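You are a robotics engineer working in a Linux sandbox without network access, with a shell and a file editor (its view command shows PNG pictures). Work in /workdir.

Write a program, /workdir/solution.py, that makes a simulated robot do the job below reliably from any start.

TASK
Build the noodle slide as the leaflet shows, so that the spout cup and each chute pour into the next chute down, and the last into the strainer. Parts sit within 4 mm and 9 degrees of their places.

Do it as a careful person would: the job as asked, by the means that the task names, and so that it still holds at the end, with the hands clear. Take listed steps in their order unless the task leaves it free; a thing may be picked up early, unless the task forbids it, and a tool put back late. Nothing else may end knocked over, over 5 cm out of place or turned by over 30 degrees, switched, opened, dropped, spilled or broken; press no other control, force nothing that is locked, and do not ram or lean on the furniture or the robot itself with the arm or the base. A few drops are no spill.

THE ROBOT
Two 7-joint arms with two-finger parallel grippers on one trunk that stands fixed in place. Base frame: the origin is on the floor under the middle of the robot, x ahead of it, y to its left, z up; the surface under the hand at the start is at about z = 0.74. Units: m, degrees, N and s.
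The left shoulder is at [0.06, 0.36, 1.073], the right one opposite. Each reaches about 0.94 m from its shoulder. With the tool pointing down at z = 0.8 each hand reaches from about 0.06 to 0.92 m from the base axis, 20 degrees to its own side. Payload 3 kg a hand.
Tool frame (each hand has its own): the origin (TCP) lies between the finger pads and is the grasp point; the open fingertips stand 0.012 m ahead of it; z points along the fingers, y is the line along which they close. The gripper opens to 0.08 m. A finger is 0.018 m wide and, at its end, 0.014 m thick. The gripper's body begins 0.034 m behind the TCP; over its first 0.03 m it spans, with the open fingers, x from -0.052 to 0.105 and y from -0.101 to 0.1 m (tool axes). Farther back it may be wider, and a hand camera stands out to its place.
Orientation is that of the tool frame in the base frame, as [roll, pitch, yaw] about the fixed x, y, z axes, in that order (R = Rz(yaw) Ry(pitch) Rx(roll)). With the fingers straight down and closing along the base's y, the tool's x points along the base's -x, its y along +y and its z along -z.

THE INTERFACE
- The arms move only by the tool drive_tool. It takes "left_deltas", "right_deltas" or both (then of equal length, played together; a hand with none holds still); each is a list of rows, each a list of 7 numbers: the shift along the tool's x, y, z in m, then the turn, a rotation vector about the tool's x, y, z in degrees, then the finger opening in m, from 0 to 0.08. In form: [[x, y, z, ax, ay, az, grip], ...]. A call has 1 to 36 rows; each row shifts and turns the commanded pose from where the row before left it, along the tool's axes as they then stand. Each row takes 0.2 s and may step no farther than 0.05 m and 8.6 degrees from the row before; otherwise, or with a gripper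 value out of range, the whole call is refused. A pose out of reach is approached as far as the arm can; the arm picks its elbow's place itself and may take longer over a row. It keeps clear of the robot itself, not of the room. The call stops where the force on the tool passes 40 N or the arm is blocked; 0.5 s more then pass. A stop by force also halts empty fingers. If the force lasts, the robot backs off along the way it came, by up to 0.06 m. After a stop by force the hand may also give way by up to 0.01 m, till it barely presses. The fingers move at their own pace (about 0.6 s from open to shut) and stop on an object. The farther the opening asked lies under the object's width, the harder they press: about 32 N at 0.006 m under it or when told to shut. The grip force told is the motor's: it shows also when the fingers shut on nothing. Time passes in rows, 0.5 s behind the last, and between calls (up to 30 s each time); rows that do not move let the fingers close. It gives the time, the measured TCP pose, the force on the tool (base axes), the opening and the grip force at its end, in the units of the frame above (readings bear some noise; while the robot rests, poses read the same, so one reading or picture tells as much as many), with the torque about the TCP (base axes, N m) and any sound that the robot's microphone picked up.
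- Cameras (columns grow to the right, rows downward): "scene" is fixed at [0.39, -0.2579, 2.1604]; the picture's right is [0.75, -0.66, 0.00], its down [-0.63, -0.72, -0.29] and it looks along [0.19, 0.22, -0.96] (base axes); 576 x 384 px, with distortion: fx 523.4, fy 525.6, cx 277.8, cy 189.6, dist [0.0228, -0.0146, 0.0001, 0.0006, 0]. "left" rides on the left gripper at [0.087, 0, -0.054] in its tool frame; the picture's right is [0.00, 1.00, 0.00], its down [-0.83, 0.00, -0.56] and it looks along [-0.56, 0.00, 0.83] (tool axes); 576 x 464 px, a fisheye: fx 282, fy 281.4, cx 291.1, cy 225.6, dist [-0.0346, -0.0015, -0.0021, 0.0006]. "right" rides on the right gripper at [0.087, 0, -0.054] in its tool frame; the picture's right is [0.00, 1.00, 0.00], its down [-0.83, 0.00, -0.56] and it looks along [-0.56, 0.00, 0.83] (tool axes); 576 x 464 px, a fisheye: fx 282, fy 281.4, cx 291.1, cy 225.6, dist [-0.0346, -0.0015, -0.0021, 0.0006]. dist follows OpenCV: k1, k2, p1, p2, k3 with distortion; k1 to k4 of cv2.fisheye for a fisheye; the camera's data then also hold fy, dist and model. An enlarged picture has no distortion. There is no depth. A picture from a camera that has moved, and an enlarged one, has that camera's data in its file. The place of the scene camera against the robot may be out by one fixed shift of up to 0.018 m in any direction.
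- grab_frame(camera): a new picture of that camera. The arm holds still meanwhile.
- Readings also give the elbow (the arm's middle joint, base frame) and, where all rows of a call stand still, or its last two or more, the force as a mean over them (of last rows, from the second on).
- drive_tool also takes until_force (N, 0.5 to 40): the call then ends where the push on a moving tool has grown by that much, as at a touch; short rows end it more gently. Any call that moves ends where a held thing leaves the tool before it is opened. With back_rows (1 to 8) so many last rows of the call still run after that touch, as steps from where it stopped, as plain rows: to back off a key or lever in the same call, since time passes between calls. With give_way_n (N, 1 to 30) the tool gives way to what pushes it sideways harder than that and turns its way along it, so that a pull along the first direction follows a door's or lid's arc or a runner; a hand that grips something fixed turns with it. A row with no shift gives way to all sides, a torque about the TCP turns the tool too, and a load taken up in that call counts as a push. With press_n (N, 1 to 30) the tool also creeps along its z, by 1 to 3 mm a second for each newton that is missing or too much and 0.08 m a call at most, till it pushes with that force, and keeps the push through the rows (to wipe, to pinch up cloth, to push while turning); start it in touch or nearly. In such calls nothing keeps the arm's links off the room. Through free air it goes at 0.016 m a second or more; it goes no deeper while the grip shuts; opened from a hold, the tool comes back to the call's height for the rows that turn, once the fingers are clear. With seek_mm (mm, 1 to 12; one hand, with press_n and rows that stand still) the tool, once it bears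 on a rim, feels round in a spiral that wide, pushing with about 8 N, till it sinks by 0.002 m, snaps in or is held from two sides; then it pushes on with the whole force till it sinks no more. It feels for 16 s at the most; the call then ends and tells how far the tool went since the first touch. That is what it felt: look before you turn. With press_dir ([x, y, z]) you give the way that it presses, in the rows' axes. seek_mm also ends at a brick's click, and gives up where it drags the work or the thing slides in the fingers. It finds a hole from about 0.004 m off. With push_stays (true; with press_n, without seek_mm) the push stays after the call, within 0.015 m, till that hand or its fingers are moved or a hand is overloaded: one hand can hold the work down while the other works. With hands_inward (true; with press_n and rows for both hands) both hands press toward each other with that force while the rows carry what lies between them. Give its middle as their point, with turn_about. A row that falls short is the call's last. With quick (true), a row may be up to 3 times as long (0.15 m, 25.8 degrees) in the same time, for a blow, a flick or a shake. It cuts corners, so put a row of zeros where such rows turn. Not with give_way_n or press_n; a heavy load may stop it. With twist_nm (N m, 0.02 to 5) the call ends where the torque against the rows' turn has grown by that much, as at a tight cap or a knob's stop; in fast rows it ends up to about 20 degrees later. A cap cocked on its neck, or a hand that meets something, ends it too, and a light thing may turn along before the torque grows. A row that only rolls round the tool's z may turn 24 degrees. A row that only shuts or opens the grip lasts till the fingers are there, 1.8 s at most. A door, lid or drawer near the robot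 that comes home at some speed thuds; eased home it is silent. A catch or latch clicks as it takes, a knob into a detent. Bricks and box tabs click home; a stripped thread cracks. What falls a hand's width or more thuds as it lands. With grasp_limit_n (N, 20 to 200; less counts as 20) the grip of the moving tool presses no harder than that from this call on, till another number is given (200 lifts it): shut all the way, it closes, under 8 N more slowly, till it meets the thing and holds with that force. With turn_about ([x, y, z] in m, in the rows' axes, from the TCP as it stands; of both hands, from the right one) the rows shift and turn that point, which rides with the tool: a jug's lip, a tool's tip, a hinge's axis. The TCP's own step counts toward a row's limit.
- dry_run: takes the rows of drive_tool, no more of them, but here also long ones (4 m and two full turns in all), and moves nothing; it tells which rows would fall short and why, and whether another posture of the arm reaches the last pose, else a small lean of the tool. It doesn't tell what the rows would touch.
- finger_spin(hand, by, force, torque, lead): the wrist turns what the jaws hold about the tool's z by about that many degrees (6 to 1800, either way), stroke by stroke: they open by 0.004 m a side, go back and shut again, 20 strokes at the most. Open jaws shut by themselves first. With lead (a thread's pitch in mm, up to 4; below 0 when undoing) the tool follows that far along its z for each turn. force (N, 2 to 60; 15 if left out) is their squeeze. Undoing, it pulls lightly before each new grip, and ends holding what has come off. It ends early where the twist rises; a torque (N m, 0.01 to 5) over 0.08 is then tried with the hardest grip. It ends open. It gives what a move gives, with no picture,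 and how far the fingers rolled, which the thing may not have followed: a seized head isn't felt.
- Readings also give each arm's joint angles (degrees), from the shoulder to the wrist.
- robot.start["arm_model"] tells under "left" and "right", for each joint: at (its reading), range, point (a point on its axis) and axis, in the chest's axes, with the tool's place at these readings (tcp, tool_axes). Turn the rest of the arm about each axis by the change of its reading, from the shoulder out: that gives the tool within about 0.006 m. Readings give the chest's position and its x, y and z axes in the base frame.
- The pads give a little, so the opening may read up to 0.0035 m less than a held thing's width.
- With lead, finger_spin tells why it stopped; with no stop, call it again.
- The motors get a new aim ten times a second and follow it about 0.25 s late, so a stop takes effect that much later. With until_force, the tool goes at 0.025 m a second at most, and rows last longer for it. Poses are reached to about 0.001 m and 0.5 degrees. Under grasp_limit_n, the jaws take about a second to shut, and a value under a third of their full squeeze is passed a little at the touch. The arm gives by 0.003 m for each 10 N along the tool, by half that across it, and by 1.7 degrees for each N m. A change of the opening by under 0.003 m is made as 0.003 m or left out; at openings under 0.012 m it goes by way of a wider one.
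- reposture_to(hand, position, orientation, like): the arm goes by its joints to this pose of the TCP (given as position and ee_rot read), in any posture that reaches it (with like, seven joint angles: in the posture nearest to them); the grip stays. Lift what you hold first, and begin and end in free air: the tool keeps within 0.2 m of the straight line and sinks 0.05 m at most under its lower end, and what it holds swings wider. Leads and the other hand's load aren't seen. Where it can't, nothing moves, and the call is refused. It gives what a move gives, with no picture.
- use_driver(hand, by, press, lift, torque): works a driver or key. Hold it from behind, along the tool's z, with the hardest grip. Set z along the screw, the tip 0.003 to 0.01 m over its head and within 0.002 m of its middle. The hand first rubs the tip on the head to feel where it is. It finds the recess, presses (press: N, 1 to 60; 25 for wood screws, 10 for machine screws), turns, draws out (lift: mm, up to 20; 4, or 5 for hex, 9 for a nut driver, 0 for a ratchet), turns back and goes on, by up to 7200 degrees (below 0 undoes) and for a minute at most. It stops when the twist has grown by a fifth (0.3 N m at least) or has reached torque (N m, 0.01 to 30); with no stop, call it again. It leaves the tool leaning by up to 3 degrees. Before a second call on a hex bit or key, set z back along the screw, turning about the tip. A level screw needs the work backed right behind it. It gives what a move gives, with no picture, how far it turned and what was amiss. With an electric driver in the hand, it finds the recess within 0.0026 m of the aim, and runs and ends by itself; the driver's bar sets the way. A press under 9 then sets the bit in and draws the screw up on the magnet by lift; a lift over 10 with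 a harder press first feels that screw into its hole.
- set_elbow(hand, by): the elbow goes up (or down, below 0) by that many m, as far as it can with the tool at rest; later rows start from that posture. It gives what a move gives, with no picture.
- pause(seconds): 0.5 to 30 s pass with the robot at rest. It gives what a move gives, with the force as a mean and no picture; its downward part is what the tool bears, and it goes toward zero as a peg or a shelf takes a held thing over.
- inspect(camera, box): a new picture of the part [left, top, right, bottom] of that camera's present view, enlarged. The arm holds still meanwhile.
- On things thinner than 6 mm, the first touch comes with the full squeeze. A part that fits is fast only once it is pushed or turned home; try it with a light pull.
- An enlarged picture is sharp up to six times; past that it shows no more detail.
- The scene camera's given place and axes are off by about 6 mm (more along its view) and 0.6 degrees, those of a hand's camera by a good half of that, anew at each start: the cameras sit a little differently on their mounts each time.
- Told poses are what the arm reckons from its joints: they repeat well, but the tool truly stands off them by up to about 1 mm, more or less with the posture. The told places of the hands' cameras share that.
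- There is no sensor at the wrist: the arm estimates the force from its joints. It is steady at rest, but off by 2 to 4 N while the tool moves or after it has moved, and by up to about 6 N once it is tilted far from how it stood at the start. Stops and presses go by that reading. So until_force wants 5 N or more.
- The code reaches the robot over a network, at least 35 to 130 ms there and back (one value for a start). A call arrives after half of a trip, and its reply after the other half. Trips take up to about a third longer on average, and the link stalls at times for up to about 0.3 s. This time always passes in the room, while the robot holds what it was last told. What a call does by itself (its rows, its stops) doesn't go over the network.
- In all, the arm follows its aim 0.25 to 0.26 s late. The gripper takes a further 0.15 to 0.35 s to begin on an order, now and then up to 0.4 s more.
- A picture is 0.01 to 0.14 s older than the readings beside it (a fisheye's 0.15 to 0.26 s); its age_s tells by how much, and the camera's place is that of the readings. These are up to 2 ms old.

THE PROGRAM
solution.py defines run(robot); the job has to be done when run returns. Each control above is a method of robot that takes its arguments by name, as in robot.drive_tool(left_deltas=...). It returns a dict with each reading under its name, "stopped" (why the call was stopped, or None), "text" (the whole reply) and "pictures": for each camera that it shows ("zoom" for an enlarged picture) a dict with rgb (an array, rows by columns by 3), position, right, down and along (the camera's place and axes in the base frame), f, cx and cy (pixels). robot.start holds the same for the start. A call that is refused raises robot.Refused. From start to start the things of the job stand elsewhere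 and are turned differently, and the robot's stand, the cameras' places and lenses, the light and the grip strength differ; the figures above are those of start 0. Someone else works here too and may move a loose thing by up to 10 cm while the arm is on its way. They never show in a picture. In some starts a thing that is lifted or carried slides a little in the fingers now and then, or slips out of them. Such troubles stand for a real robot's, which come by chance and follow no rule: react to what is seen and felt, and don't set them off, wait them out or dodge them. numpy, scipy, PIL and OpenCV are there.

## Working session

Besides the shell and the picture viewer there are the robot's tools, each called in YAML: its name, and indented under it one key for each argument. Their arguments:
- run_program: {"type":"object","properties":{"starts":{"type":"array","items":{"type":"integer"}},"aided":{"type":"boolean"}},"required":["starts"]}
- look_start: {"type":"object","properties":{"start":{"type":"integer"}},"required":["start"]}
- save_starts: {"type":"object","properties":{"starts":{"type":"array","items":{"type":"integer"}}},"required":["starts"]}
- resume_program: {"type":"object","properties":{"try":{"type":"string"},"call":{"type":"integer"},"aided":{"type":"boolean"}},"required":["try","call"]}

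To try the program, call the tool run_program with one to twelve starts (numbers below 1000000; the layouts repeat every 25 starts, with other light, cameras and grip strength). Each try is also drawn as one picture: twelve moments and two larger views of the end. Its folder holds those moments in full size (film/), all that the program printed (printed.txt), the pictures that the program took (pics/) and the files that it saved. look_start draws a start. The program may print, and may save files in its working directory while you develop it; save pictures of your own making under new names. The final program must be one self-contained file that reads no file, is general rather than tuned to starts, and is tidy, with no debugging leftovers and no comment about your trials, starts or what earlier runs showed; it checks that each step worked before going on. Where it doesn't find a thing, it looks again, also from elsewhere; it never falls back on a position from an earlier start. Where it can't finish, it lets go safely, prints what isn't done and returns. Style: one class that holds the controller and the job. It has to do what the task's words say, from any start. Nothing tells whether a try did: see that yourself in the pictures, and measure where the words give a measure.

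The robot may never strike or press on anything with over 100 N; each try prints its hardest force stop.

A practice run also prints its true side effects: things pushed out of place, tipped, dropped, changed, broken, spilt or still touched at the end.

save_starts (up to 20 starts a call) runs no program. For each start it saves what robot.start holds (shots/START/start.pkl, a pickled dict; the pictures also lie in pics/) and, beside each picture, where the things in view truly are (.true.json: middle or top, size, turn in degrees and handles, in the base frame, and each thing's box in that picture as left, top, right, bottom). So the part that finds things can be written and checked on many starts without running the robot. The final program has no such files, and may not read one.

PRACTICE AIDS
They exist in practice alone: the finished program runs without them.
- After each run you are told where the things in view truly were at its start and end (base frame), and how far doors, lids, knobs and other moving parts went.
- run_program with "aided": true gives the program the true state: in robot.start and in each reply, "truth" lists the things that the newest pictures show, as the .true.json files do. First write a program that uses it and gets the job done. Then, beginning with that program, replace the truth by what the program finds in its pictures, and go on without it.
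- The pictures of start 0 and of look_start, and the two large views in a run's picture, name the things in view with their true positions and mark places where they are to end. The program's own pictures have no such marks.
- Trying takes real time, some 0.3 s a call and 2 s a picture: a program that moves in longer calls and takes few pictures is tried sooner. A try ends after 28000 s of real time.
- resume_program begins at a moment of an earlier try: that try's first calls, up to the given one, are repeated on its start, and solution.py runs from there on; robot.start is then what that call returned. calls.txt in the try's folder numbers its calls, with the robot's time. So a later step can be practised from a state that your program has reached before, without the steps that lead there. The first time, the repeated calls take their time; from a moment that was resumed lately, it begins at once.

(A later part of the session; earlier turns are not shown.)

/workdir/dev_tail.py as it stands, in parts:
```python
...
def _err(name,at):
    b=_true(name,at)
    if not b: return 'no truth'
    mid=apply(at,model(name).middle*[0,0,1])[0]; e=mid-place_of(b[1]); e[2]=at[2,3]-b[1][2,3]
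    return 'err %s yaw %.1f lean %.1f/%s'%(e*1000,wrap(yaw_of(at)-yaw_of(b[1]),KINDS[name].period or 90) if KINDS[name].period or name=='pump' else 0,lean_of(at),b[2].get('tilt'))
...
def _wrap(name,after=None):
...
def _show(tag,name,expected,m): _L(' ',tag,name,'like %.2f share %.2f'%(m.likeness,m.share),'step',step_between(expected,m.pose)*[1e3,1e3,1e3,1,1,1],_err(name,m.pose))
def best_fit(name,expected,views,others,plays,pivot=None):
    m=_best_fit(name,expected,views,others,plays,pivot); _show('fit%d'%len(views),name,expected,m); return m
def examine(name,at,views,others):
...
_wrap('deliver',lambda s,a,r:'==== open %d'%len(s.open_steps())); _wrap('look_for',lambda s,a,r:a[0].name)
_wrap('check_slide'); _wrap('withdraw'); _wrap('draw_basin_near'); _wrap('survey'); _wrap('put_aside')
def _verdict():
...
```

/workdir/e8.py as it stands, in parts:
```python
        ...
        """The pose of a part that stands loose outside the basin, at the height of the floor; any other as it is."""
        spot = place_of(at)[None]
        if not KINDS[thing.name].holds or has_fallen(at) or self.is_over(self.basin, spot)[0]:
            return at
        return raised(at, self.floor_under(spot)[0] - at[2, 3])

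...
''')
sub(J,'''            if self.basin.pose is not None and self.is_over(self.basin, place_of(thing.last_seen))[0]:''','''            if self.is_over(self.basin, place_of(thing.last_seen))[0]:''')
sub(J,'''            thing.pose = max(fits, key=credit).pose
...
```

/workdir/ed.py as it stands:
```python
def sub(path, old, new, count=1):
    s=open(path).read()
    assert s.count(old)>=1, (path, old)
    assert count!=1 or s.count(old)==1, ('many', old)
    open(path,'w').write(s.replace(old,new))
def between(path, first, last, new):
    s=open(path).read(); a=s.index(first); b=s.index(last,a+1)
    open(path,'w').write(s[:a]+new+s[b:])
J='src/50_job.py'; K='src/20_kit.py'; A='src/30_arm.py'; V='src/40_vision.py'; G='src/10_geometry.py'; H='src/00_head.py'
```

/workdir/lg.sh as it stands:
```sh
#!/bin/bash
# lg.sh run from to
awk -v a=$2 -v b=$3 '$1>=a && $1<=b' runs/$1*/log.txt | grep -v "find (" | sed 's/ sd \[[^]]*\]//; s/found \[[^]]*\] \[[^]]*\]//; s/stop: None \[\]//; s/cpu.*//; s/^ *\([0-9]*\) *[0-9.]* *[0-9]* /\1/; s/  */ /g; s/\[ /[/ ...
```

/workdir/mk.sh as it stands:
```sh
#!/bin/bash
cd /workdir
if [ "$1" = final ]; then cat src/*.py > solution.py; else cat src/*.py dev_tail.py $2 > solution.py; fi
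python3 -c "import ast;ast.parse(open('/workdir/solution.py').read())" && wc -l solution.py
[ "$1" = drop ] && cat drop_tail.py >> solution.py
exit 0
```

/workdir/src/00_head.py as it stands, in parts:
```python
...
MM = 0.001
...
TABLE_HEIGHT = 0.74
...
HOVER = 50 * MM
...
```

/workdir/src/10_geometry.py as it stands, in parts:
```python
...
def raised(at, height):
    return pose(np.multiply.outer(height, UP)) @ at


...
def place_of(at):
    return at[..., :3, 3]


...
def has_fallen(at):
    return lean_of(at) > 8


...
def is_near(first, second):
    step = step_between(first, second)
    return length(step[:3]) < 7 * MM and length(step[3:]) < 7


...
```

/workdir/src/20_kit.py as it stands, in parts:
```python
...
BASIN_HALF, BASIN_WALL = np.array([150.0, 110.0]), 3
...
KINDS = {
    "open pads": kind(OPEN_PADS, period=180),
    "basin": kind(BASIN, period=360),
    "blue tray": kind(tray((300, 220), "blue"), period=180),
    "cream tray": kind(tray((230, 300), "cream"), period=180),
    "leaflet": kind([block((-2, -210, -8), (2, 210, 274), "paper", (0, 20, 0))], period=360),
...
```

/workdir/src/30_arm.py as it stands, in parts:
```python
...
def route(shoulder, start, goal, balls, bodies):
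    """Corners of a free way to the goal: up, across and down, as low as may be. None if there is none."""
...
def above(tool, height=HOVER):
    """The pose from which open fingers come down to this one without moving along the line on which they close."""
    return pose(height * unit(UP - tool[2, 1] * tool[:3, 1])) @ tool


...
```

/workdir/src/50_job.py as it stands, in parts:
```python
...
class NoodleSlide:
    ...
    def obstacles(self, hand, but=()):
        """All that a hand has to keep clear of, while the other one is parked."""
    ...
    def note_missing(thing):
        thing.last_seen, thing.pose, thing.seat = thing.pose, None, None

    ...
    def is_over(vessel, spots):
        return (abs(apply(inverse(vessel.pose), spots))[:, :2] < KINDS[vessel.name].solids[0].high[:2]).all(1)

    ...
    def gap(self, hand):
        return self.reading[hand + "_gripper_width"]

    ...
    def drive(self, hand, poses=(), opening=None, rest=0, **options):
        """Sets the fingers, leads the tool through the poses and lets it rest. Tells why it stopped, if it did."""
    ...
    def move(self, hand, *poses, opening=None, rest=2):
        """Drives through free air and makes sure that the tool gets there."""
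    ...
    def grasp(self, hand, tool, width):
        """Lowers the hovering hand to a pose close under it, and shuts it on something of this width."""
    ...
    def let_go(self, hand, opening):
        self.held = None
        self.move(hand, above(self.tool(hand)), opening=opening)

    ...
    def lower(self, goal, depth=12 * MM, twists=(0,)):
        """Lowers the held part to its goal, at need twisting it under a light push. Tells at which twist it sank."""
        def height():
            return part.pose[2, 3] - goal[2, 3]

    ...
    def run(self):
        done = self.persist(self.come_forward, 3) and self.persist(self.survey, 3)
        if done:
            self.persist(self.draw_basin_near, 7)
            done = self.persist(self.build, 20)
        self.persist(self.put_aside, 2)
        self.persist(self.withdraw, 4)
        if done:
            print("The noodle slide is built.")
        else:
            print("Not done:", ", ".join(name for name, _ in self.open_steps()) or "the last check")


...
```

```bash
cd /workdir && python3 - <<'EOF'
s=open('e8.py').read()
s=s.replace('''sub(J,\'\'\'            if self.basin.pose is not None and self.is_over(self.basin, place_of(thing.last_seen))[0]:\'\'\',\'\'\'            if self.is_over(self.basin, place_of(thing.last_seen))[0]:\'\'\')''','''sub(J,"if self.basin.pose is not None and self.is_over(self.basin, place_of(thing.last_seen))[0]:","if self.is_in_basin(thing.last_seen):")''')
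s=s.replace('''        spot = place_of(at)[None]
        if not KINDS[thing.name].holds or has_fallen(at) or self.is_over(self.basin, spot)[0]:
            return at
        return raised(at, self.floor_under(spot)[0] - at[2, 3])''','''        if not KINDS[thing.name].holds or has_fallen(at) or self.is_in_basin(at):
            return at
        return raised(at, self.floor_under(place_of(at)[None])[0] - at[2, 3])''')
s+='''
sub(J,"""    def floor_under(self, spots):""","""    def is_in_basin(self, at):
        return self.basin.pose is not None and self.is_over(self.basin, place_of(at))[0]

    def floor_under(self, spots):""")
sub(J,"if self.is_over(self.basin, place_of(part.pose))[0]][:1]","if self.is_in_basin(part.pose)][:1]")
sub(A,"def route(shoulder, start, goal, balls, bodies):","def route(shoulder, start, goal, balls, bodies, lowest=0.0):")
sub(A,"np.arange(min(start[2, 3], goal[2, 3]), 1.3, 0.025)","np.arange(max(min(start[2, 3], goal[2, 3]), lowest), 1.3, 0.025)")
sub(J,"""        way, parking = partial(route, self.shoulder[hand], balls=balls, bodies=self.obstacles(hand)), self.parking(hand)
        direct = way(self.tool(hand), goal)
""","""        lowest = OVER_ALL_PARTS if any(part.pose is None for part in self.parts) else 0.0
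        way = partial(route, self.shoulder[hand], balls=balls, bodies=self.obstacles(hand), lowest=lowest)
        direct, parking = way(self.tool(hand), goal), self.parking(hand)
""")
sub(J,"ELBOW_ROOM = 0.17\\n","ELBOW_ROOM = 0.17\\nOVER_ALL_PARTS = TABLE_HEIGHT + 0.24\\n")
between(J,"    def grasp(self, hand, tool, width):","    def let_go",\'\'\'    def grasp(self, hand, thing, grip, width):
        """Lowers the hovering hand to its grip on a thing, and shuts it. A thing that feels wrong is missing."""
        tool, opening = thing.pose @ grip, self.opening[hand]
        if not is_near(above(tool), self.tool(hand)):
            raise RuntimeError("the grip has to be planned anew")
        if self.drive(hand, [above(tool, HOVER - 3 * MM), tool], until_force=7):
            self.note_missing(thing)
            self.move(hand, above(tool))
            raise RuntimeError(f"the {hand} hand met something on its way down to the {thing.name}")
        self.drive(hand, opening=0, rest=1)
        if abs(self.gap(hand) - width) > 4 * MM:
            self.note_missing(thing)
            self.let_go(hand, opening)
            raise RuntimeError(f"the {hand} hand didn't get its grip on the {thing.name}")

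\'\'\')
sub(J,"self.grasp(hand, self.basin.pose @ pinch, BASIN_WALL * MM)","self.grasp(hand, self.basin, pinch, BASIN_WALL * MM)")
sub(J,"self.grasp(hand, part.pose @ grip.tool, grip.width)","self.grasp(hand, part, grip.tool, grip.width)")
sub(J,"def lower(self, goal, depth=12 * MM, twists=(0,)):","def lower(self, goal, depth=12 * MM, twists=(0,), slack=0.0):")
sub(J,"if -4.5 * MM < height() < sunk:","if -4.5 * MM - slack < height() < sunk + slack:")
sub(J,"        self.lower(way.end)\\n","        self.lower(way.end, slack=min(self.setbacks, 3) * 3 * MM)\\n")
sub(J,"except RuntimeError as trouble:","except (RuntimeError, ValueError) as trouble:")
'''
open('e8.py','w').write(s)
EOF
python3 e8.py && sed -i 's/def best_fit(name,expected,views,others,plays,pivot=None):/def best_fit(name,expected,views,others,plays):/; s/_best_fit(name,expected,views,others,plays,pivot)/_best_fit(name,expected,views,others,plays)/' dev_tail.py && python3 - <<'EOF'
s=open('/workdir/dev_tail.py').read()
s=s.replace("_wrap('check_slide');","_wrap('check_held',lambda s,a,r:_err(s.held.part.name,s.held.part.pose)); _wrap('check_slide');")
open('/workdir/dev_tail.py','w').write(s)
EOF
./mk.sh && awk 'length>120' src/*.py; cat drop_tail.py | head -40
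```

```text
1819 solution.py
_DROPS=[{'pump':52,'spout cup':50},{'strainer':62,'dish':62},{'spout cup':45,'dish':65},{'strainer':65,'pump':55}]
_fetch0=NoodleSlide.fetch
def _fetch1(self,way):
    _fetch0(self,way)
    if not hasattr(_D,'drops'): _D.drops=dict(_DROPS[int(abs(self.robot.start['left_position'][0])*1e4)%4]); _L('##DROPS',_D.drops)
    n=self.held.part.name; h=self.held.hand
    if n in _D.drops and self.setbacks==0:
        a=_D.drops.pop(n); tool=self.tool(h)
        goals=[raised(tool@pose(turn=(0,s*a,0)),0.0) for s in (1,-1)]
        goals=[g for g in goals if is_free(self.shoulder[h],glide(self.shoulder[h],tool,g),laden(n,self.held.grip),3*MM,self.obstacles(h))]
        if not goals: _L('##NO DROP',n); return
        goal=min(goals,key=lambda g:abs(180-lean_of(g)))
        self.drive(h,[goal],rest=2)
        w=float(min(self.held.grip.width+0.015,0.08)); _L('##DROP',n,a)
        up=(0.04*UP@goal[:3,:3]).tolist()
        self.robot.r.drive_tool(**{h+'_deltas':[[0,0,0,0,0,0,w],[0,0,0,0,0,0,w],[0,0,0,0,0,0,w],[*up,0,0,0,w],[0,0,0,0,0,0,0.0]]})
        self.drive(h,rest=1)
NoodleSlide.fetch=_fetch1
```

run_program:
  starts: [217,218,235,260,271,287,293,299]
  aided: true

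```text
start 217: the program ran to its end; ended at 430 s after 215 calls; force stops 0; side effects: none; picture: runs/043_start217/film.png
truly, at the start (base frame, m): noodle basin middle [0.778, 0.028, 0.756], turned -99.0 degrees; shortest pillar middle [0.745, 0.479, 0.769], turned -2.0 degrees; short pillar middle [0.689, 0.482, 0.793], turned -2.0 degrees; tall pillar middle [0.633, 0.484, 0.818], turned -2.0 degrees; tallest pillar middle [0.577, 0.487, 0.836], turned -2.0 degrees; bamboo chute middle [0.612, 0.273, 0.77], turned -1.0 degrees; bamboo chute middle [0.653, 0.338, 0.77], turned -2.0 degrees; bamboo chute middle [0.623, 0.413, 0.77], turned -10.0 degrees; spout cup middle [0.889, -0.229, 0.771], turned -90.0 degrees; spout cup lid middle [0.687, -0.329, 0.756], turned 179.0 degrees; water pump middle [0.805, -0.353, 0.771], turned -122.0 degrees; noodle strainer middle [0.727, -0.202, 0.764], turned 64.0 degrees; relish dish middle [0.581, -0.191, 0.757], turned -61.0 degrees; relish dish middle [0.592, -0.317, 0.757], turned 179.0 degrees; cream tray middle [0.656, 0.368, 0.747], turned -2.0 degrees; blue tray middle [0.693, -0.274, 0.747], turned -91.0 degrees
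truly, at the end (base frame, m): noodle basin middle [0.652, 0.006, 0.756], turned -99.0 degrees; shortest pillar middle [0.572, -0.02, 0.777], turned -98.0 degrees; short pillar middle [0.647, -0.084, 0.801], turned -99.0 degrees; tall pillar middle [0.717, -0.008, 0.826], turned -98.0 degrees; tallest pillar middle [0.733, 0.101, 0.844], turned -9.0 degrees; bamboo chute middle [0.572, -0.022, 0.813], turned 82.0 degrees; bamboo chute middle [0.648, -0.084, 0.862], turned 172.0 degrees; bamboo chute middle [0.717, -0.007, 0.911], turned -99.0 degrees; spout cup middle [0.731, 0.088, 0.953], turned -100.0 degrees; spout cup lid middle [0.733, 0.1, 0.989], turned 40.0 degrees; water pump middle [0.673, 0.114, 0.779], turned -102.0 degrees; noodle strainer middle [0.598, 0.074, 0.766], turned 55.0 degrees; relish dish middle [0.669, 0.043, 0.777], turned 54.0 degrees; relish dish middle [0.644, -0.019, 0.777], turned -68.0 degrees; cream tray middle [0.656, 0.368, 0.747], turned -2.0 degrees; blue tray middle [0.693, -0.274, 0.747], turned -91.0 degrees
Trouble: the pump isn't where it was.
The noodle slide is built.
VERDICT ok

start 218: the program ran to its end; ended at 503 s after 244 calls; force stops 0; side effects: none; picture: runs/043_start218/film.png
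truly, at the start (base frame, m): noodle basin middle [0.805, 0.026, 0.756], turned 167.0 degrees; shortest pillar middle [0.783, 0.457, 0.769], turned -1.0 degrees; short pillar middle [0.727, 0.458, 0.793], turned -1.0 degrees; tall pillar middle [0.671, 0.459, 0.818], turned -1.0 degrees; tallest pillar middle [0.615, 0.46, 0.836], turned -1.0 degrees; bamboo chute middle [0.694, 0.237, 0.77], turned -1.0 degrees; bamboo chute middle [0.695, 0.313, 0.77], turned -1.0 degrees; bamboo chute middle [0.697, 0.389, 0.77], turned -1.0 degrees; spout cup middle [0.94, -0.249, 0.771], turned 113.0 degrees; spout cup lid middle [0.762, -0.376, 0.756], turned 30.0 degrees; water pump middle [0.814, -0.267, 0.771], turned 70.0 degrees; noodle strainer middle [0.74, -0.275, 0.764], turned -180.0 degrees; relish dish middle [0.62, -0.246, 0.757], turned -58.0 degrees; relish dish middle [0.664, -0.394, 0.757], turned 49.0 degrees; cream tray middle [0.698, 0.343, 0.747], turned -1.0 degrees; blue tray middle [0.745, -0.32, 0.747], turned -90.0 degrees
truly, at the end (base frame, m): noodle basin middle [0.724, -0.026, 0.756], turned 135.0 degrees; shortest pillar middle [0.75, 0.054, 0.777], turned -135.0 degrees; short pillar middle [0.655, 0.032, 0.801], turned -135.0 degrees; tall pillar middle [0.674, -0.069, 0.826], turned -136.0 degrees; tallest pillar middle [0.751, -0.147, 0.844], turned 44.0 degrees; bamboo chute middle [0.749, 0.054, 0.813], turned -46.0 degrees; bamboo chute middle [0.653, 0.03, 0.862], turned 45.0 degrees; bamboo chute middle [0.675, -0.07, 0.911], turned 134.0 degrees; spout cup middle [0.742, -0.138, 0.953], turned 135.0 degrees; spout cup lid middle [0.751, -0.146, 0.989], turned 152.0 degrees; water pump middle [0.799, -0.106, 0.779], turned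 44.0 degrees; noodle strainer middle [0.809, -0.021, 0.766], turned 134.0 degrees; relish dish middle [0.743, -0.061, 0.777], turned 21.0 degrees; relish dish middle [0.708, -0.004, 0.777], turned -99.0 degrees; cream tray middle [0.698, 0.343, 0.747], turned -1.0 degrees; blue tray middle [0.745, -0.32, 0.747], turned -90.0 degrees
Trouble: the tallest pillar didn't sink into its place.
Trouble: the left hand has no free way.
The noodle slide is built.
VERDICT ok

start 235: the program ran to its end; ended at 491 s after 238 calls; force stops 0; side effects: none; picture: runs/043_start235/film.png
truly, at the start (base frame, m): noodle basin middle [0.796, -0.132, 0.756], turned 178.0 degrees; shortest pillar middle [0.789, 0.33, 0.769], turned 1.0 degrees; short pillar middle [0.733, 0.329, 0.793], turned 1.0 degrees; tall pillar middle [0.677, 0.329, 0.818], turned 1.0 degrees; tallest pillar middle [0.621, 0.328, 0.836], turned 1.0 degrees; bamboo chute middle [0.706, 0.108, 0.77], turned 1.0 degrees; bamboo chute middle [0.705, 0.184, 0.77], turned 1.0 degrees; bamboo chute middle [0.704, 0.26, 0.77], turned 1.0 degrees; spout cup middle [0.85, -0.423, 0.775], turned 142.0 degrees; spout cup lid middle [0.728, -0.463, 0.756], turned 164.0 degrees; water pump middle [0.934, -0.512, 0.768], turned -4.0 degrees; noodle strainer middle [0.729, -0.368, 0.764], turned -101.0 degrees; relish dish middle [0.619, -0.395, 0.757], turned -170.0 degrees; relish dish middle [0.657, -0.475, 0.757], turned 76.0 degrees; cream tray middle [0.706, 0.214, 0.747], turned 1.0 degrees; blue tray middle [0.748, -0.411, 0.747], turned -106.0 degrees
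truly, at the end (base frame, m): noodle basin middle [0.714, -0.094, 0.756], turned 178.0 degrees; shortest pillar middle [0.679, -0.018, 0.777], turned 177.0 degrees; short pillar middle [0.624, -0.098, 0.801], turned 177.0 degrees; tall pillar middle [0.707, -0.159, 0.826], turned 177.0 degrees; tallest pillar middle [0.817, -0.163, 0.844], turned -4.0 degrees; bamboo chute middle [0.678, -0.018, 0.813], turned -3.0 degrees; bamboo chute middle [0.624, -0.1, 0.862], turned 88.0 degrees; bamboo chute middle [0.708, -0.16, 0.911], turned 178.0 degrees; spout cup middle [0.804, -0.163, 0.953], turned 179.0 degrees; spout cup lid middle [0.816, -0.163, 0.989], turned -126.0 degrees; water pump middle [0.824, -0.102, 0.779], turned -2.0 degrees; noodle strainer middle [0.775, -0.033, 0.766], turned -82.0 degrees; relish dish middle [0.751, -0.107, 0.777], turned 71.0 degrees; relish dish middle [0.688, -0.088, 0.777], turned -65.0 degrees; cream tray middle [0.706, 0.214, 0.747], turned 1.0 degrees; blue tray middle [0.748, -0.411, 0.747], turned -106.0 degrees
The noodle slide is built.
VERDICT ok

start 260: the program ran to its end; ended at 621 s after 292 calls; force stops 0; side effects: none; picture: runs/043_start260/film.png
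truly, at the start (base frame, m): noodle basin middle [0.796, -0.132, 0.756], turned 178.0 degrees; shortest pillar middle [0.789, 0.33, 0.769], turned 1.0 degrees; short pillar middle [0.733, 0.329, 0.793], turned 1.0 degrees; tall pillar middle [0.677, 0.328, 0.818], turned 1.0 degrees; tallest pillar middle [0.621, 0.328, 0.836], turned 1.0 degrees; bamboo chute middle [0.706, 0.108, 0.77], turned 1.0 degrees; bamboo chute middle [0.705, 0.184, 0.77], turned 1.0 degrees; bamboo chute middle [0.704, 0.26, 0.77], turned 1.0 degrees; spout cup middle [0.85, -0.424, 0.775], turned 142.0 degrees; spout cup lid middle [0.728, -0.463, 0.756], turned 164.0 degrees; water pump middle [0.934, -0.513, 0.768], turned -4.0 degrees; noodle strainer middle [0.729, -0.368, 0.764], turned -101.0 degrees; relish dish middle [0.618, -0.395, 0.757], turned -170.0 degrees; relish dish middle [0.657, -0.476, 0.757], turned 76.0 degrees; blue tray middle [0.748, -0.412, 0.747], turned -106.0 degrees; cream tray middle [0.706, 0.214, 0.747], turned 1.0 degrees
truly, at the end (base frame, m): noodle basin middle [0.716, -0.095, 0.756], turned 178.0 degrees; shortest pillar middle [0.682, -0.018, 0.777], turned 178.0 degrees; short pillar middle [0.626, -0.099, 0.801], turned 177.0 degrees; tall pillar middle [0.708, -0.16, 0.826], turned 178.0 degrees; tallest pillar middle [0.818, -0.165, 0.844], turned 88.0 degrees; bamboo chute middle [0.68, -0.019, 0.813], turned -2.0 degrees; bamboo chute middle [0.626, -0.101, 0.862], turned 88.0 degrees; bamboo chute middle [0.71, -0.16, 0.911], turned 178.0 degrees; spout cup middle [0.805, -0.164, 0.953], turned 177.0 degrees; spout cup lid middle [0.818, -0.164, 0.989], turned -62.0 degrees; water pump middle [0.826, -0.103, 0.779], turned -5.0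 degrees; noodle strainer middle [0.777, -0.033, 0.766], turned -162.0 degrees; relish dish middle [0.753, -0.108, 0.777], turned 146.0 degrees; relish dish middle [0.69, -0.09, 0.777], turned -77.0 degrees; cream tray middle [0.706, 0.214, 0.747], turned 1.0 degrees; blue tray middle [0.748, -0.412, 0.747], turned -106.0 degrees
Trouble: the tallest pillar didn't sink into its place.
The noodle slide is built.
VERDICT ok

start 271: the program ran to its end; ended at 434 s after 214 calls; force stops 0; side effects: none; picture: runs/043_start271/film.png
truly, at the start (base frame, m): noodle basin middle [0.805, 0.024, 0.756], turned -92.0 degrees; shortest pillar middle [0.789, 0.465, 0.769], turned 0.0 degrees; short pillar middle [0.733, 0.465, 0.793], turned 0.0 degrees; tall pillar middle [0.677, 0.465, 0.818], turned 0.0 degrees; tallest pillar middle [0.621, 0.465, 0.836], turned 0.0 degrees; bamboo chute middle [0.703, 0.244, 0.77], turned 0.0 degrees; bamboo chute middle [0.659, 0.324, 0.77], turned 1.0 degrees; bamboo chute middle [0.683, 0.396, 0.77], turned -171.0 degrees; spout cup middle [0.911, -0.198, 0.771], turned 107.0 degrees; spout cup lid middle [0.74, -0.325, 0.756], turned 180.0 degrees; water pump middle [0.858, -0.352, 0.771], turned 137.0 degrees; noodle strainer middle [0.769, -0.242, 0.764], turned -121.0 degrees; relish dish middle [0.669, -0.183, 0.757], turned 109.0 degrees; relish dish middle [0.645, -0.315, 0.757], turned 180.0 degrees; cream tray middle [0.705, 0.35, 0.747], turned 0.0 degrees; blue tray middle [0.745, -0.27, 0.747], turned -90.0 degrees
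truly, at the end (base frame, m): noodle basin middle [0.691, 0.003, 0.756], turned -92.0 degrees; shortest pillar middle [0.614, -0.032, 0.777], turned -91.0 degrees; short pillar middle [0.695, -0.087, 0.801], turned 178.0 degrees; tall pillar middle [0.756, -0.004, 0.826], turned 178.0 degrees; tallest pillar middle [0.761, 0.106, 0.844], turned -1.0 degrees; bamboo chute middle [0.614, -0.034, 0.813], turned 88.0 degrees; bamboo chute middle [0.696, -0.087, 0.862], turned 177.0 degrees; bamboo chute middle [0.757, -0.003, 0.911], turned -92.0 degrees; spout cup middle [0.761, 0.093, 0.953], turned -89.0 degrees; spout cup lid middle [0.76, 0.107, 0.989], turned 60.0 degrees; water pump middle [0.698, 0.113, 0.779], turned 177.0 degrees; noodle strainer middle [0.629, 0.063, 0.766], turned -131.0 degrees; relish dish middle [0.704, 0.04, 0.777], turned 47.0 degrees; relish dish middle [0.685, -0.023, 0.777], turned 162.0 degrees; cream tray middle [0.705, 0.35, 0.747], turned 0.0 degrees; blue tray middle [0.745, -0.27, 0.747], turned -90.0 degrees
The noodle slide is built.
VERDICT ok

start 287: the program ran to its end; ended at 468 s after 228 calls; force stops 0; side effects: none; picture: runs/043_start287/film.png
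truly, at the start (base frame, m): noodle basin middle [0.752, 0.081, 0.756], turned -94.0 degrees; shortest pillar middle [0.728, 0.536, 0.769], turned 3.0 degrees; short pillar middle [0.672, 0.533, 0.793], turned 3.0 degrees; tall pillar middle [0.616, 0.529, 0.818], turned 3.0 degrees; tallest pillar middle [0.56, 0.526, 0.836], turned 3.0 degrees; bamboo chute middle [0.655, 0.31, 0.77], turned 3.0 degrees; bamboo chute middle [0.651, 0.386, 0.77], turned 3.0 degrees; bamboo chute middle [0.646, 0.462, 0.77], turned 3.0 degrees; spout cup middle [0.804, -0.179, 0.775], turned 58.0 degrees; spout cup lid middle [0.699, -0.294, 0.756], turned -176.0 degrees; water pump middle [0.796, -0.275, 0.771], turned 85.0 degrees; noodle strainer middle [0.674, -0.16, 0.764], turned -12.0 degrees; relish dish middle [0.597, -0.201, 0.757], turned -176.0 degrees; relish dish middle [0.602, -0.312, 0.757], turned -139.0 degrees; cream tray middle [0.651, 0.416, 0.747], turned 3.0 degrees; blue tray middle [0.7, -0.239, 0.747], turned -86.0 degrees
truly, at the end (base frame, m): noodle basin middle [0.635, 0.057, 0.756], turned -95.0 degrees; shortest pillar middle [0.557, 0.026, 0.777], turned -95.0 degrees; short pillar middle [0.635, -0.033, 0.801], turned -95.0 degrees; tall pillar middle [0.701, 0.046, 0.826], turned -95.0 degrees; tallest pillar middle [0.71, 0.156, 0.844], turned -6.0 degrees; bamboo chute middle [0.557, 0.024, 0.813], turned 85.0 degrees; bamboo chute middle [0.637, -0.033, 0.862], turned 175.0 degrees; bamboo chute middle [0.701, 0.047, 0.911], turned -95.0 degrees; spout cup middle [0.709, 0.143, 0.953], turned -94.0 degrees; spout cup lid middle [0.71, 0.157, 0.989], turned -101.0 degrees; water pump middle [0.649, 0.166, 0.779], turned 84.0 degrees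; noodle strainer middle [0.576, 0.121, 0.766], turned -64.0 degrees; relish dish middle [0.65, 0.094, 0.777], turned 155.0 degrees; relish dish middle [0.629, 0.031, 0.777], turned -8.0 degrees; blue tray middle [0.7, -0.239, 0.747], turned -86.0 degrees; cream tray middle [0.651, 0.416, 0.747], turned 3.0 degrees
Trouble: the basin isn't where it was.
The noodle slide is built.
VERDICT ok

start 293: the program ran to its end; ended at 504 s after 239 calls; force stops 0; side effects: none; picture: runs/043_start293/film.png
truly, at the start (base frame, m): noodle basin middle [0.805, 0.026, 0.756], turned 167.0 degrees; shortest pillar middle [0.783, 0.457, 0.769], turned -1.0 degrees; short pillar middle [0.727, 0.458, 0.793], turned -1.0 degrees; tall pillar middle [0.671, 0.459, 0.818], turned -1.0 degrees; tallest pillar middle [0.615, 0.46, 0.836], turned -1.0 degrees; bamboo chute middle [0.694, 0.237, 0.77], turned -1.0 degrees; bamboo chute middle [0.695, 0.313, 0.77], turned -1.0 degrees; bamboo chute middle [0.697, 0.389, 0.77], turned -1.0 degrees; spout cup middle [0.94, -0.249, 0.771], turned 113.0 degrees; spout cup lid middle [0.762, -0.376, 0.756], turned 30.0 degrees; water pump middle [0.814, -0.267, 0.771], turned 70.0 degrees; noodle strainer middle [0.74, -0.275, 0.764], turned -180.0 degrees; relish dish middle [0.62, -0.246, 0.757], turned -58.0 degrees; relish dish middle [0.664, -0.394, 0.757], turned 49.0 degrees; cream tray middle [0.698, 0.343, 0.747], turned -1.0 degrees; blue tray middle [0.745, -0.32, 0.747], turned -90.0 degrees
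truly, at the end (base frame, m): noodle basin middle [0.745, -0.005, 0.756], turned 138.0 degrees; shortest pillar middle [0.768, 0.076, 0.777], turned -133.0 degrees; short pillar middle [0.674, 0.05, 0.801], turned -132.0 degrees; tall pillar middle [0.697, -0.05, 0.826], turned -132.0 degrees; tallest pillar middle [0.779, -0.125, 0.844], turned -133.0 degrees; bamboo chute middle [0.767, 0.077, 0.813], turned -42.0 degrees; bamboo chute middle [0.673, 0.048, 0.862], turned 48.0 degrees; bamboo chute middle [0.698, -0.052, 0.911], turned 138.0 degrees; spout cup middle [0.769, -0.116, 0.953], turned 138.0 degrees; spout cup lid middle [0.779, -0.124, 0.989], turned 171.0 degrees; water pump middle [0.824, -0.082, 0.779], turned 45.0 degrees; noodle strainer middle [0.832, 0.004, 0.766], turned 79.0 degrees; relish dish middle [0.766, -0.039, 0.777], turned 68.0 degrees; relish dish middle [0.729, 0.016, 0.777], turned 73.0 degrees; cream tray middle [0.698, 0.343, 0.747], turned -1.0 degrees; blue tray middle [0.745, -0.32, 0.747], turned -90.0 degrees
Trouble: the basin didn't slide along.
The noodle slide is built.
VERDICT ok

start 299: the program ran to its end; ended at 407 s after 205 calls; force stops 0; side effects: none; picture: runs/043_start299/film.png
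truly, at the start (base frame, m): noodle basin middle [0.793, 0.039, 0.756], turned -88.0 degrees; shortest pillar middle [0.745, 0.482, 0.769], turned 1.0 degrees; short pillar middle [0.689, 0.481, 0.793], turned 1.0 degrees; tall pillar middle [0.633, 0.481, 0.818], turned 1.0 degrees; tallest pillar middle [0.577, 0.48, 0.836], turned 1.0 degrees; bamboo chute middle [0.607, 0.263, 0.77], turned -2.0 degrees; bamboo chute middle [0.661, 0.336, 0.77], turned 1.0 degrees; bamboo chute middle [0.598, 0.405, 0.77], turned -2.0 degrees; spout cup middle [0.794, -0.204, 0.775], turned -90.0 degrees; spout cup lid middle [0.696, -0.285, 0.756], turned 179.0 degrees; water pump middle [0.778, -0.312, 0.771], turned 70.0 degrees; noodle strainer middle [0.715, -0.195, 0.764], turned 4.0 degrees; relish dish middle [0.594, -0.192, 0.757], turned 65.0 degrees; relish dish middle [0.594, -0.297, 0.757], turned -180.0 degrees; blue tray middle [0.694, -0.252, 0.747], turned -90.0 degrees; cream tray middle [0.663, 0.366, 0.747], turned 1.0 degrees
truly, at the end (base frame, m): noodle basin middle [0.645, 0.038, 0.756], turned -88.0 degrees; shortest pillar middle [0.571, -0.002, 0.777], turned -89.0 degrees; short pillar middle [0.655, -0.052, 0.801], turned -89.0 degrees; tall pillar middle [0.71, 0.035, 0.826], turned -88.0 degrees; tallest pillar middle [0.707, 0.145, 0.844], turned 1.0 degrees; bamboo chute middle [0.571, -0.004, 0.813], turned 92.0 degrees; bamboo chute middle [0.656, -0.052, 0.862], turned -178.0 degrees; bamboo chute middle [0.711, 0.036, 0.911], turned -89.0 degrees; spout cup middle [0.708, 0.133, 0.953], turned -88.0 degrees; spout cup lid middle [0.708, 0.146, 0.989], turned 75.0 degrees; water pump middle [0.646, 0.148, 0.779], turned 1.0 degrees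; noodle strainer middle [0.58, 0.094, 0.766], turned -85.0 degrees; relish dish middle [0.656, 0.076, 0.777], turned 20.0 degrees; relish dish middle [0.641, 0.013, 0.777], turned 139.0 degrees; cream tray middle [0.663, 0.366, 0.747], turned 1.0 degrees; blue tray middle [0.694, -0.252, 0.747], turned -90.0 degrees
The noodle slide is built.
VERDICT ok
```

```bash
cd /workdir; for r in 043_start218 043_start260; do n=$(grep -m1 "lower RAISES" runs/$r/log.txt | awk '{print $1}'); echo == $r $n; ./lg.sh $r $((n-14)) $((n+22)) 170 | grep -v "PIC\|set_elbow"; done
```

```text
== 043_start218 172
159 fit1 chute like 0.31 share 1.00 step [0.2 0.3 0.1 0.4 -0.4 -0.6] err [-0.7 -0.3 0.1] yaw 0.4 lean 0.6/0
159 deliver ==== open 3 
159 plan tallest pillar left final=True effort 2.4 tilt 30 open 30/12 along 0 
161 fit1 tallest pillar like 0.49 share 1.00 step [0.7 -0.5 -0.2 0. 0. 0.4] err [0.7 -0.4 -0.2] yaw -2.3 lean 0.1/0
161 exam tallest pillar like 0.49 share 1.00 step [0.7 -0.5 -0.2 0. 0. 0.4] err [0.7 -0.4 -0.2] yaw -2.3 lean 0.1/0
162 drive left 3 {'uf': 7} [615.7 460.1 930.8] F [-0.6 0.1 -0.4] w 0.0296 N 0.1 
164 fetch w 11.2 err [0.5 -0.2 0.4] yaw 0.5 lean 0.1/0 
164 plan tallest pillar left final=True effort 0.7 tilt 30 open 30/12 along 0 
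166 check_held err [1.8 -2.3 0.7] yaw 0.8 lean 2.0/0 
166 fit1 basin like 0.13 share 0.03 step [1.7 -1.7 0.1 -0. 0. 0.4] err [-0.5 2.4 0.1] yaw 0.5 lean 0.0/0
168 drive left 1 {'uf': 6} [751.5 -146.9 954.5] F [1.1 -1.5 2.2] w 0.0112 N 27.9 stop: force [] 
169 drive left 2 {'press_n': 7} [751. -146.8 954.4] F [1. -2. 4.7] w 0.0112 N 27.9 
170 drive left 2 {'press_n': 7} [751.5 -146.3 954.3] F [-0.4 0.1 8.] w 0.0112 N 28.3 
171 drive left 2 {'press_n': 7} [751.5 -146.6 954.3] F [-0.6 -1.2 7.1] w 0.0112 N 28.1 
172 lower RAISES ("the tallest pillar didn't sink into its place")
172 deliver RAISES ("the tallest pillar didn't sink into its place")
173 drive left 2 {'uf': 8} [751.4 -146.4 1034.6] F [0.4 -0.5 0.] w 0.0112 N 28.6 
173 check_slide RAISES ('the left hand has no free way')
174 drive left 2 {'uf': 8} [751.5 -146.5 1084.2] F [0.2 -0.5 -0.2] w 0.0112 N 28.1 
174 check_slide RAISES ('the left hand has no free way')
181 fit3 basin like 0.27 share 0.36 step [-0.1 0.2 -0.6 -0. -0. -0.] err [-0.6 -0.2 -0.6] yaw 0.0 lean 0.0/0
181 fit3 chute like 0.50 share 1.00 step [-0.6 0.5 0. 0.9 -0.1 -0.7] err [-0.3 -0.9 0.] yaw 0.3 lean 0.9/0
181 fit3 chute like 0.47 share 0.96 step [-0.3 -0.5 -0.7 0.2 -0.2 0.1] err [0.3 -0.1 -0.7] yaw 0.1 lean 0.3/0
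181 fit3 chute like 0.50 share 0.90 step [0.3 -0.3 -1. -0.1 0.1 -0.4] err [-0.4 0.2 -1.] yaw 0.6 lean 0.1/0
181 fit3 dish like 0.61 share 1.00 step [0.5 -0.7 -1. -0.4 0.1 0.1] err [-0.5 -0. -1.] yaw 0.0 lean 0.4/0
181 fit3 dish like 0.50 share 1.00 step [-0.7 -0.5 0.9 0.1 0. -0.] err [0. -0.1 0.9] yaw 0.0 lean 0.1/0
181 fit3 pump like 0.45 share 1.00 step [0.5 0.2 -0.7 -0. -0.7 -0.1] err [-0.2 -0.8 -0.7] yaw 15.9 lean 0.7/0
181 fit3 strainer like 0.55 share 0.93 step [-0.7 0.4 -0.3 0.2 0.1 0.2] err [0.6 -0.2 -0.3] yaw 0.0 lean 0.2/0
181 check_slide 
182 plan tallest pillar left final=False effort 6.5 tilt 28 open 30/12 along 1 
184 check_held err [-0.2 0.8 0.4] yaw 0.0 lean 2.3/2 
186 drive left 1 {'uf': 6} [625.4 254.6 931.4] F [1.5 0. 0.] w 0.0112 N 28.4 stop: force [] 
187 drive left 4 {'press_n': 9} [626.2 255.2 931.3] F [-0.4 0. 8.8] w 0.0112 N 28.2 
187 lower twist 0 gap 1.8 err [-1.9 -0.3 -1.4] yaw 0.5 lean 0.2/0 
188 deliver ==== open 3 
192 fit2 tallest pillar like 0.51 share 1.00 step [0. -0.7 0. -0. -0. -0.1] err [0. 0.1 0.] yaw 39.2 lean 0.0/0
192 fit2 tallest pillar like 0.51 share 1.00 step [-0.1 -0.2 0. -0. 0. -0.] err [0. 0.2 0.] yaw -40.9 lean 0.0/0
192 fit2 tallest pillar like 0.51 share 1.00 step [0.2 0.2 0. -0. -0. -0.1] err [0. 0.1 0.] yaw -42.5 lean 0.0/0
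192 fit2 tallest pillar like 0.13 share 1.00 step [-3.2 -1.4 0.4 -1. 1.8 0.] err [13.9 31.7 39.5] yaw -6.1 lean 103.4/0
192 fit2 tallest pillar like 0.13 share 1.00 step [-1. 0.2 -0.5 -0. 0.6 -0.1] err [-3.6 -4.9 2.9] yaw 0.5 lean 80.1/0
192 fit2 tallest pillar like 0.12 share 1.00 step [2.8 -1.1 1. -0.2 -1. -0.1] err [-25.5 -49.8 9.6] yaw 22.3 lean 90.0/0
192 fit2 tallest pillar like 0.62 share 1.00 step [1.7 -1. 0.1 -0. 0. 0.1] err [-0. 0.1 0.1] yaw 0.5 lean 0.0/0
192 fit2 tallest pillar like 0.61 share 1.00 step [-1.6 1. 0.1 -0. -0. 0.1] err [-0.1 0. 0.1] yaw 0.6 lean 0.0/0
192 fit2 tallest pillar like 0.61 share 1.00 step [-0. -0. 0.1 -0. 0. -0.2] err [0. 0.1 0.1] yaw 2.7 lean 0.0/0
192 fit2 tallest pillar like 0.61 share 1.00 step [-0. 0. 0.1 0. -0. -0.1] err [0. 0.1 0.1] yaw 2.8 lean 0.0/0
192 fit2 tallest pillar like 0.61 share 1.00 step [-0. -0. 0.1 -0. 0. 0.1] err [0. 0.1 0.1] yaw 0.0 lean 0.0/0
192 fit2 tallest pillar like 0.60 share 1.00 step [0. 0. 0.1 -0. -0. 0.2] err [0. 0.1 0.1] yaw 0.1 lean 0.0/0
192 look_for tallest pillar 
192 plan tallest pillar right final=True effort 0.8 tilt 20 open 30/12 along 0 
== 043_start260 202
188 deliver ==== open 3 
188 plan tallest pillar right final=True effort 0.2 tilt 10 open 30/12 along 0 
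191 fit1 tallest pillar like 0.55 share 1.00 step [1.6 0.5 0.2 -0.1 -0. -0.1] err [0.2 0.3 0.2] yaw 0.9 lean 0.1/0
191 exam tallest pillar like 0.59 share 1.00 step [1.8 0.3 0.1 -0.1 -0.1 -0.5] err [0.2 0.2 0.1] yaw 0.4 lean 0.0/0
192 drive right 3 {'uf': 7} [649.9 156.3 928.9] F [-1.5 0. 1.5] w 0.03 N 0.1 
194 fetch w 11.0 err [0.8 -0.3 0.] yaw 0.5 lean 0.4/0 
194 plan tallest pillar right final=True effort 0.1 tilt 10 open 30/12 along 0 
195 !!SLID tallest pillar [0.7 -0.9 3.1] tilt 0 z 0.799
196 check_held err [3.5 0. 4.1] yaw -0.5 lean 1.7/0 
196 fit1 basin like 0.24 share 0.11 step [-0.8 -1.1 0.2 -0. 0. -0.4] err [1.3 1. 0.2] yaw -0.8 lean 0.0/0
198 drive right 1 {'uf': 6} [818.6 -165.2 955.1] F [-2.4 -0.3 2.2] w 0.011 N 37.9 stop: force [] 
199 drive right 2 {'press_n': 7} [818.7 -165.3 955.] F [-1.2 -1.7 4.6] w 0.011 N 37.7 
200 drive right 2 {'press_n': 7} [818.3 -165.2 955.] F [1. 1.4 6.1] w 0.011 N 37.7 
201 drive right 2 {'press_n': 7} [818.5 -164.8 955.] F [-0.3 -0.4 7.5] w 0.011 N 38.2 
202 lower RAISES ("the tallest pillar didn't sink into its place")
202 deliver RAISES ("the tallest pillar didn't sink into its place")
203 !!SLID tallest pillar [0.1 1.3 2.2] tilt 10 z 0.931
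210 fit3 basin like 0.29 share 0.38 step [0.3 0.6 -1. -0. 0. 0.2] err [0.1 -0.6 -1.] yaw -0.2 lean 0.0/0
210 fit3 chute like 0.55 share 0.84 step [0.3 -0.8 0.4 0.8 0. -0.] err [-0.2 -0.3 0.4] yaw -0.3 lean 0.8/0
210 fit3 chute like 0.58 share 0.93 step [-0.2 0.9 -0.1 0.6 0.1 0.1] err [-0.8 -0.7 -0.1] yaw -0.1 lean 0.6/0
210 fit3 chute like 0.48 share 0.92 step [0.2 0.2 -0.6 -0.1 -0.1 0.2] err [-0.2 0. -0.6] yaw -0.0 lean 0.1/0
210 fit3 dish like 0.54 share 1.00 step [0.6 -0.5 0.1 0.1 0. -0.] err [-0.5 -0.2 0.1] yaw 0.0 lean 0.1/0
210 fit3 dish like 0.48 share 1.00 step [-0.4 0. -0.5 0. -0.1 0.] err [0.4 -0.7 -0.5] yaw 0.0 lean 0.1/0
210 fit3 pump like 0.59 share 1.00 step [0.2 0.1 -0.9 -0. 0.6 -0.1] err [0.5 -0.7 -0.9] yaw 7.7 lean 0.6/0
210 fit3 strainer like 0.42 share 0.92 step [-1. 1.5 -1.1 0.1 0.6 -0.1] err [0.8 0.3 -1.1] yaw 0.0 lean 0.6/0
210 check_slide 
211 plan tallest pillar right final=False effort 6.2 tilt 9 open 30/12 along 0 
213 check_held err [-0. -0.4 6.7] yaw -0.7 lean 2.1/1 
215 drive right 1 {'uf': 6} [656.8 -342.4 934.5] F [-0.3 1.5 3.2] w 0.0108 N 38.0 stop: force [] 
216 drive right 4 {'press_n': 9} [656.5 -342.2 934.4] F [-0.7 1.1 8.8] w 0.0108 N 37.7 
216 lower twist 0 gap 6.1 err [0. -0.6 0.3] yaw -0.5 lean 0.2/1 
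217 deliver ==== open 3 
221 fit2 tallest pillar like 0.55 share 1.00 step [-0.3 0.2 0.8 -0. 0. -0.] err [-0.1 -1.6 0.8] yaw 29.0 lean 0.0/0
221 fit2 tallest pillar like 0.53 share 1.00 step [-0.2 0.4 0.6 0. 0. 0.] err [-0.1 -1.5 0.6] yaw 37.8 lean 0.0/0
221 fit2 tallest pillar like 0.54 share 1.00 step [-0. 0.6 0.6 -0. 0. -0.1] err [-0.2 -1.5 0.6] yaw -43.1 lean 0.0/0
221 fit2 tallest pillar like 0.12 share 0.64 step [-0.3 0.5 1.8 0.6 0.6 0.1] err [21.9 104.8 -1.7] yaw 11.5 lean 83.1/0
221 fit2 tallest pillar like 0.13 share 0.90 step [-0.7 0.2 1. 0.2 0.1 0.1] err [19.5 92.4 -5.9] yaw -5.5 lean 79.2/0
221 fit2 tallest pillar like 0.07 share 0.70 step [5.5 -1.1 -0.6 -0.4 -2.4 -0.7] err [-26.9 154.6 -23.2] yaw 36.6 lean 72.7/0
221 fit2 tallest pillar like 0.63 share 1.00 step [-0.4 1.4 0.5 -0. 0. -0.1] err [-0.2 -1.3 0.5] yaw -0.5 lean 0.0/0
221 fit2 tallest pillar like 0.62 share 1.00 step [0.4 -1.4 0.5 0. -0. -0.] err [-0.2 -1.3 0.5] yaw -0.5 lean 0.0/0
221 fit2 tallest pillar like 0.62 share 1.00 step [-0. -0. 0.5 -0. 0. -0.] err [-0.2 -1.2 0.5] yaw -0.2 lean 0.0/0
221 fit2 tallest pillar like 0.62 share 1.00 step [0. 0. 0.5 0. -0. 0.] err [-0.2 -1.2 0.5] yaw -0.2 lean 0.0/0
221 fit2 tallest pillar like 0.63 share 1.00 step [-0. 0. 0.5 -0. 0. -0.2] err [-0.2 -1.2 0.5] yaw 2.6 lean 0.0/0
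221 fit2 tallest pillar like 0.61 share 1.00 step [-0. 0. 0.4 0. -0. -0.1] err [-0.2 -1.2 0.4] yaw 2.6 lean 0.0/0
221 look_for tallest pillar 
221 plan tallest pillar right final=True effort 0.3 tilt 10 open 30/12 along 0 
223 fit1 tallest pillar like 0.55 share 1.00 step [-0.1 0.5 -0. -0. 0. -0.1] err [0.2 -0.9 -0.] yaw -0.4 lean 0.1/0
223 exam tallest pillar like 0.57 share 1.00 step [-0.1 0.4 -0. -0.1 0.1 -0.6] err [0.1 -0.9 -0.] yaw -1.0 lean 0.1/0
224 drive right 3 {'uf': 7} [657.9 -340.6 929.7] F [-1.8 0.6 0.2] w 0.0298 N 0.1 
```

```bash
cd /workdir && sed -i 's/done = self.persist(self.build, 20)/done = self.persist(self.build, 30)/' src/50_job.py && ./mk.sh && rm -rf src_old6 && cp -r src src_old8
```

```text
1819 solution.py
```

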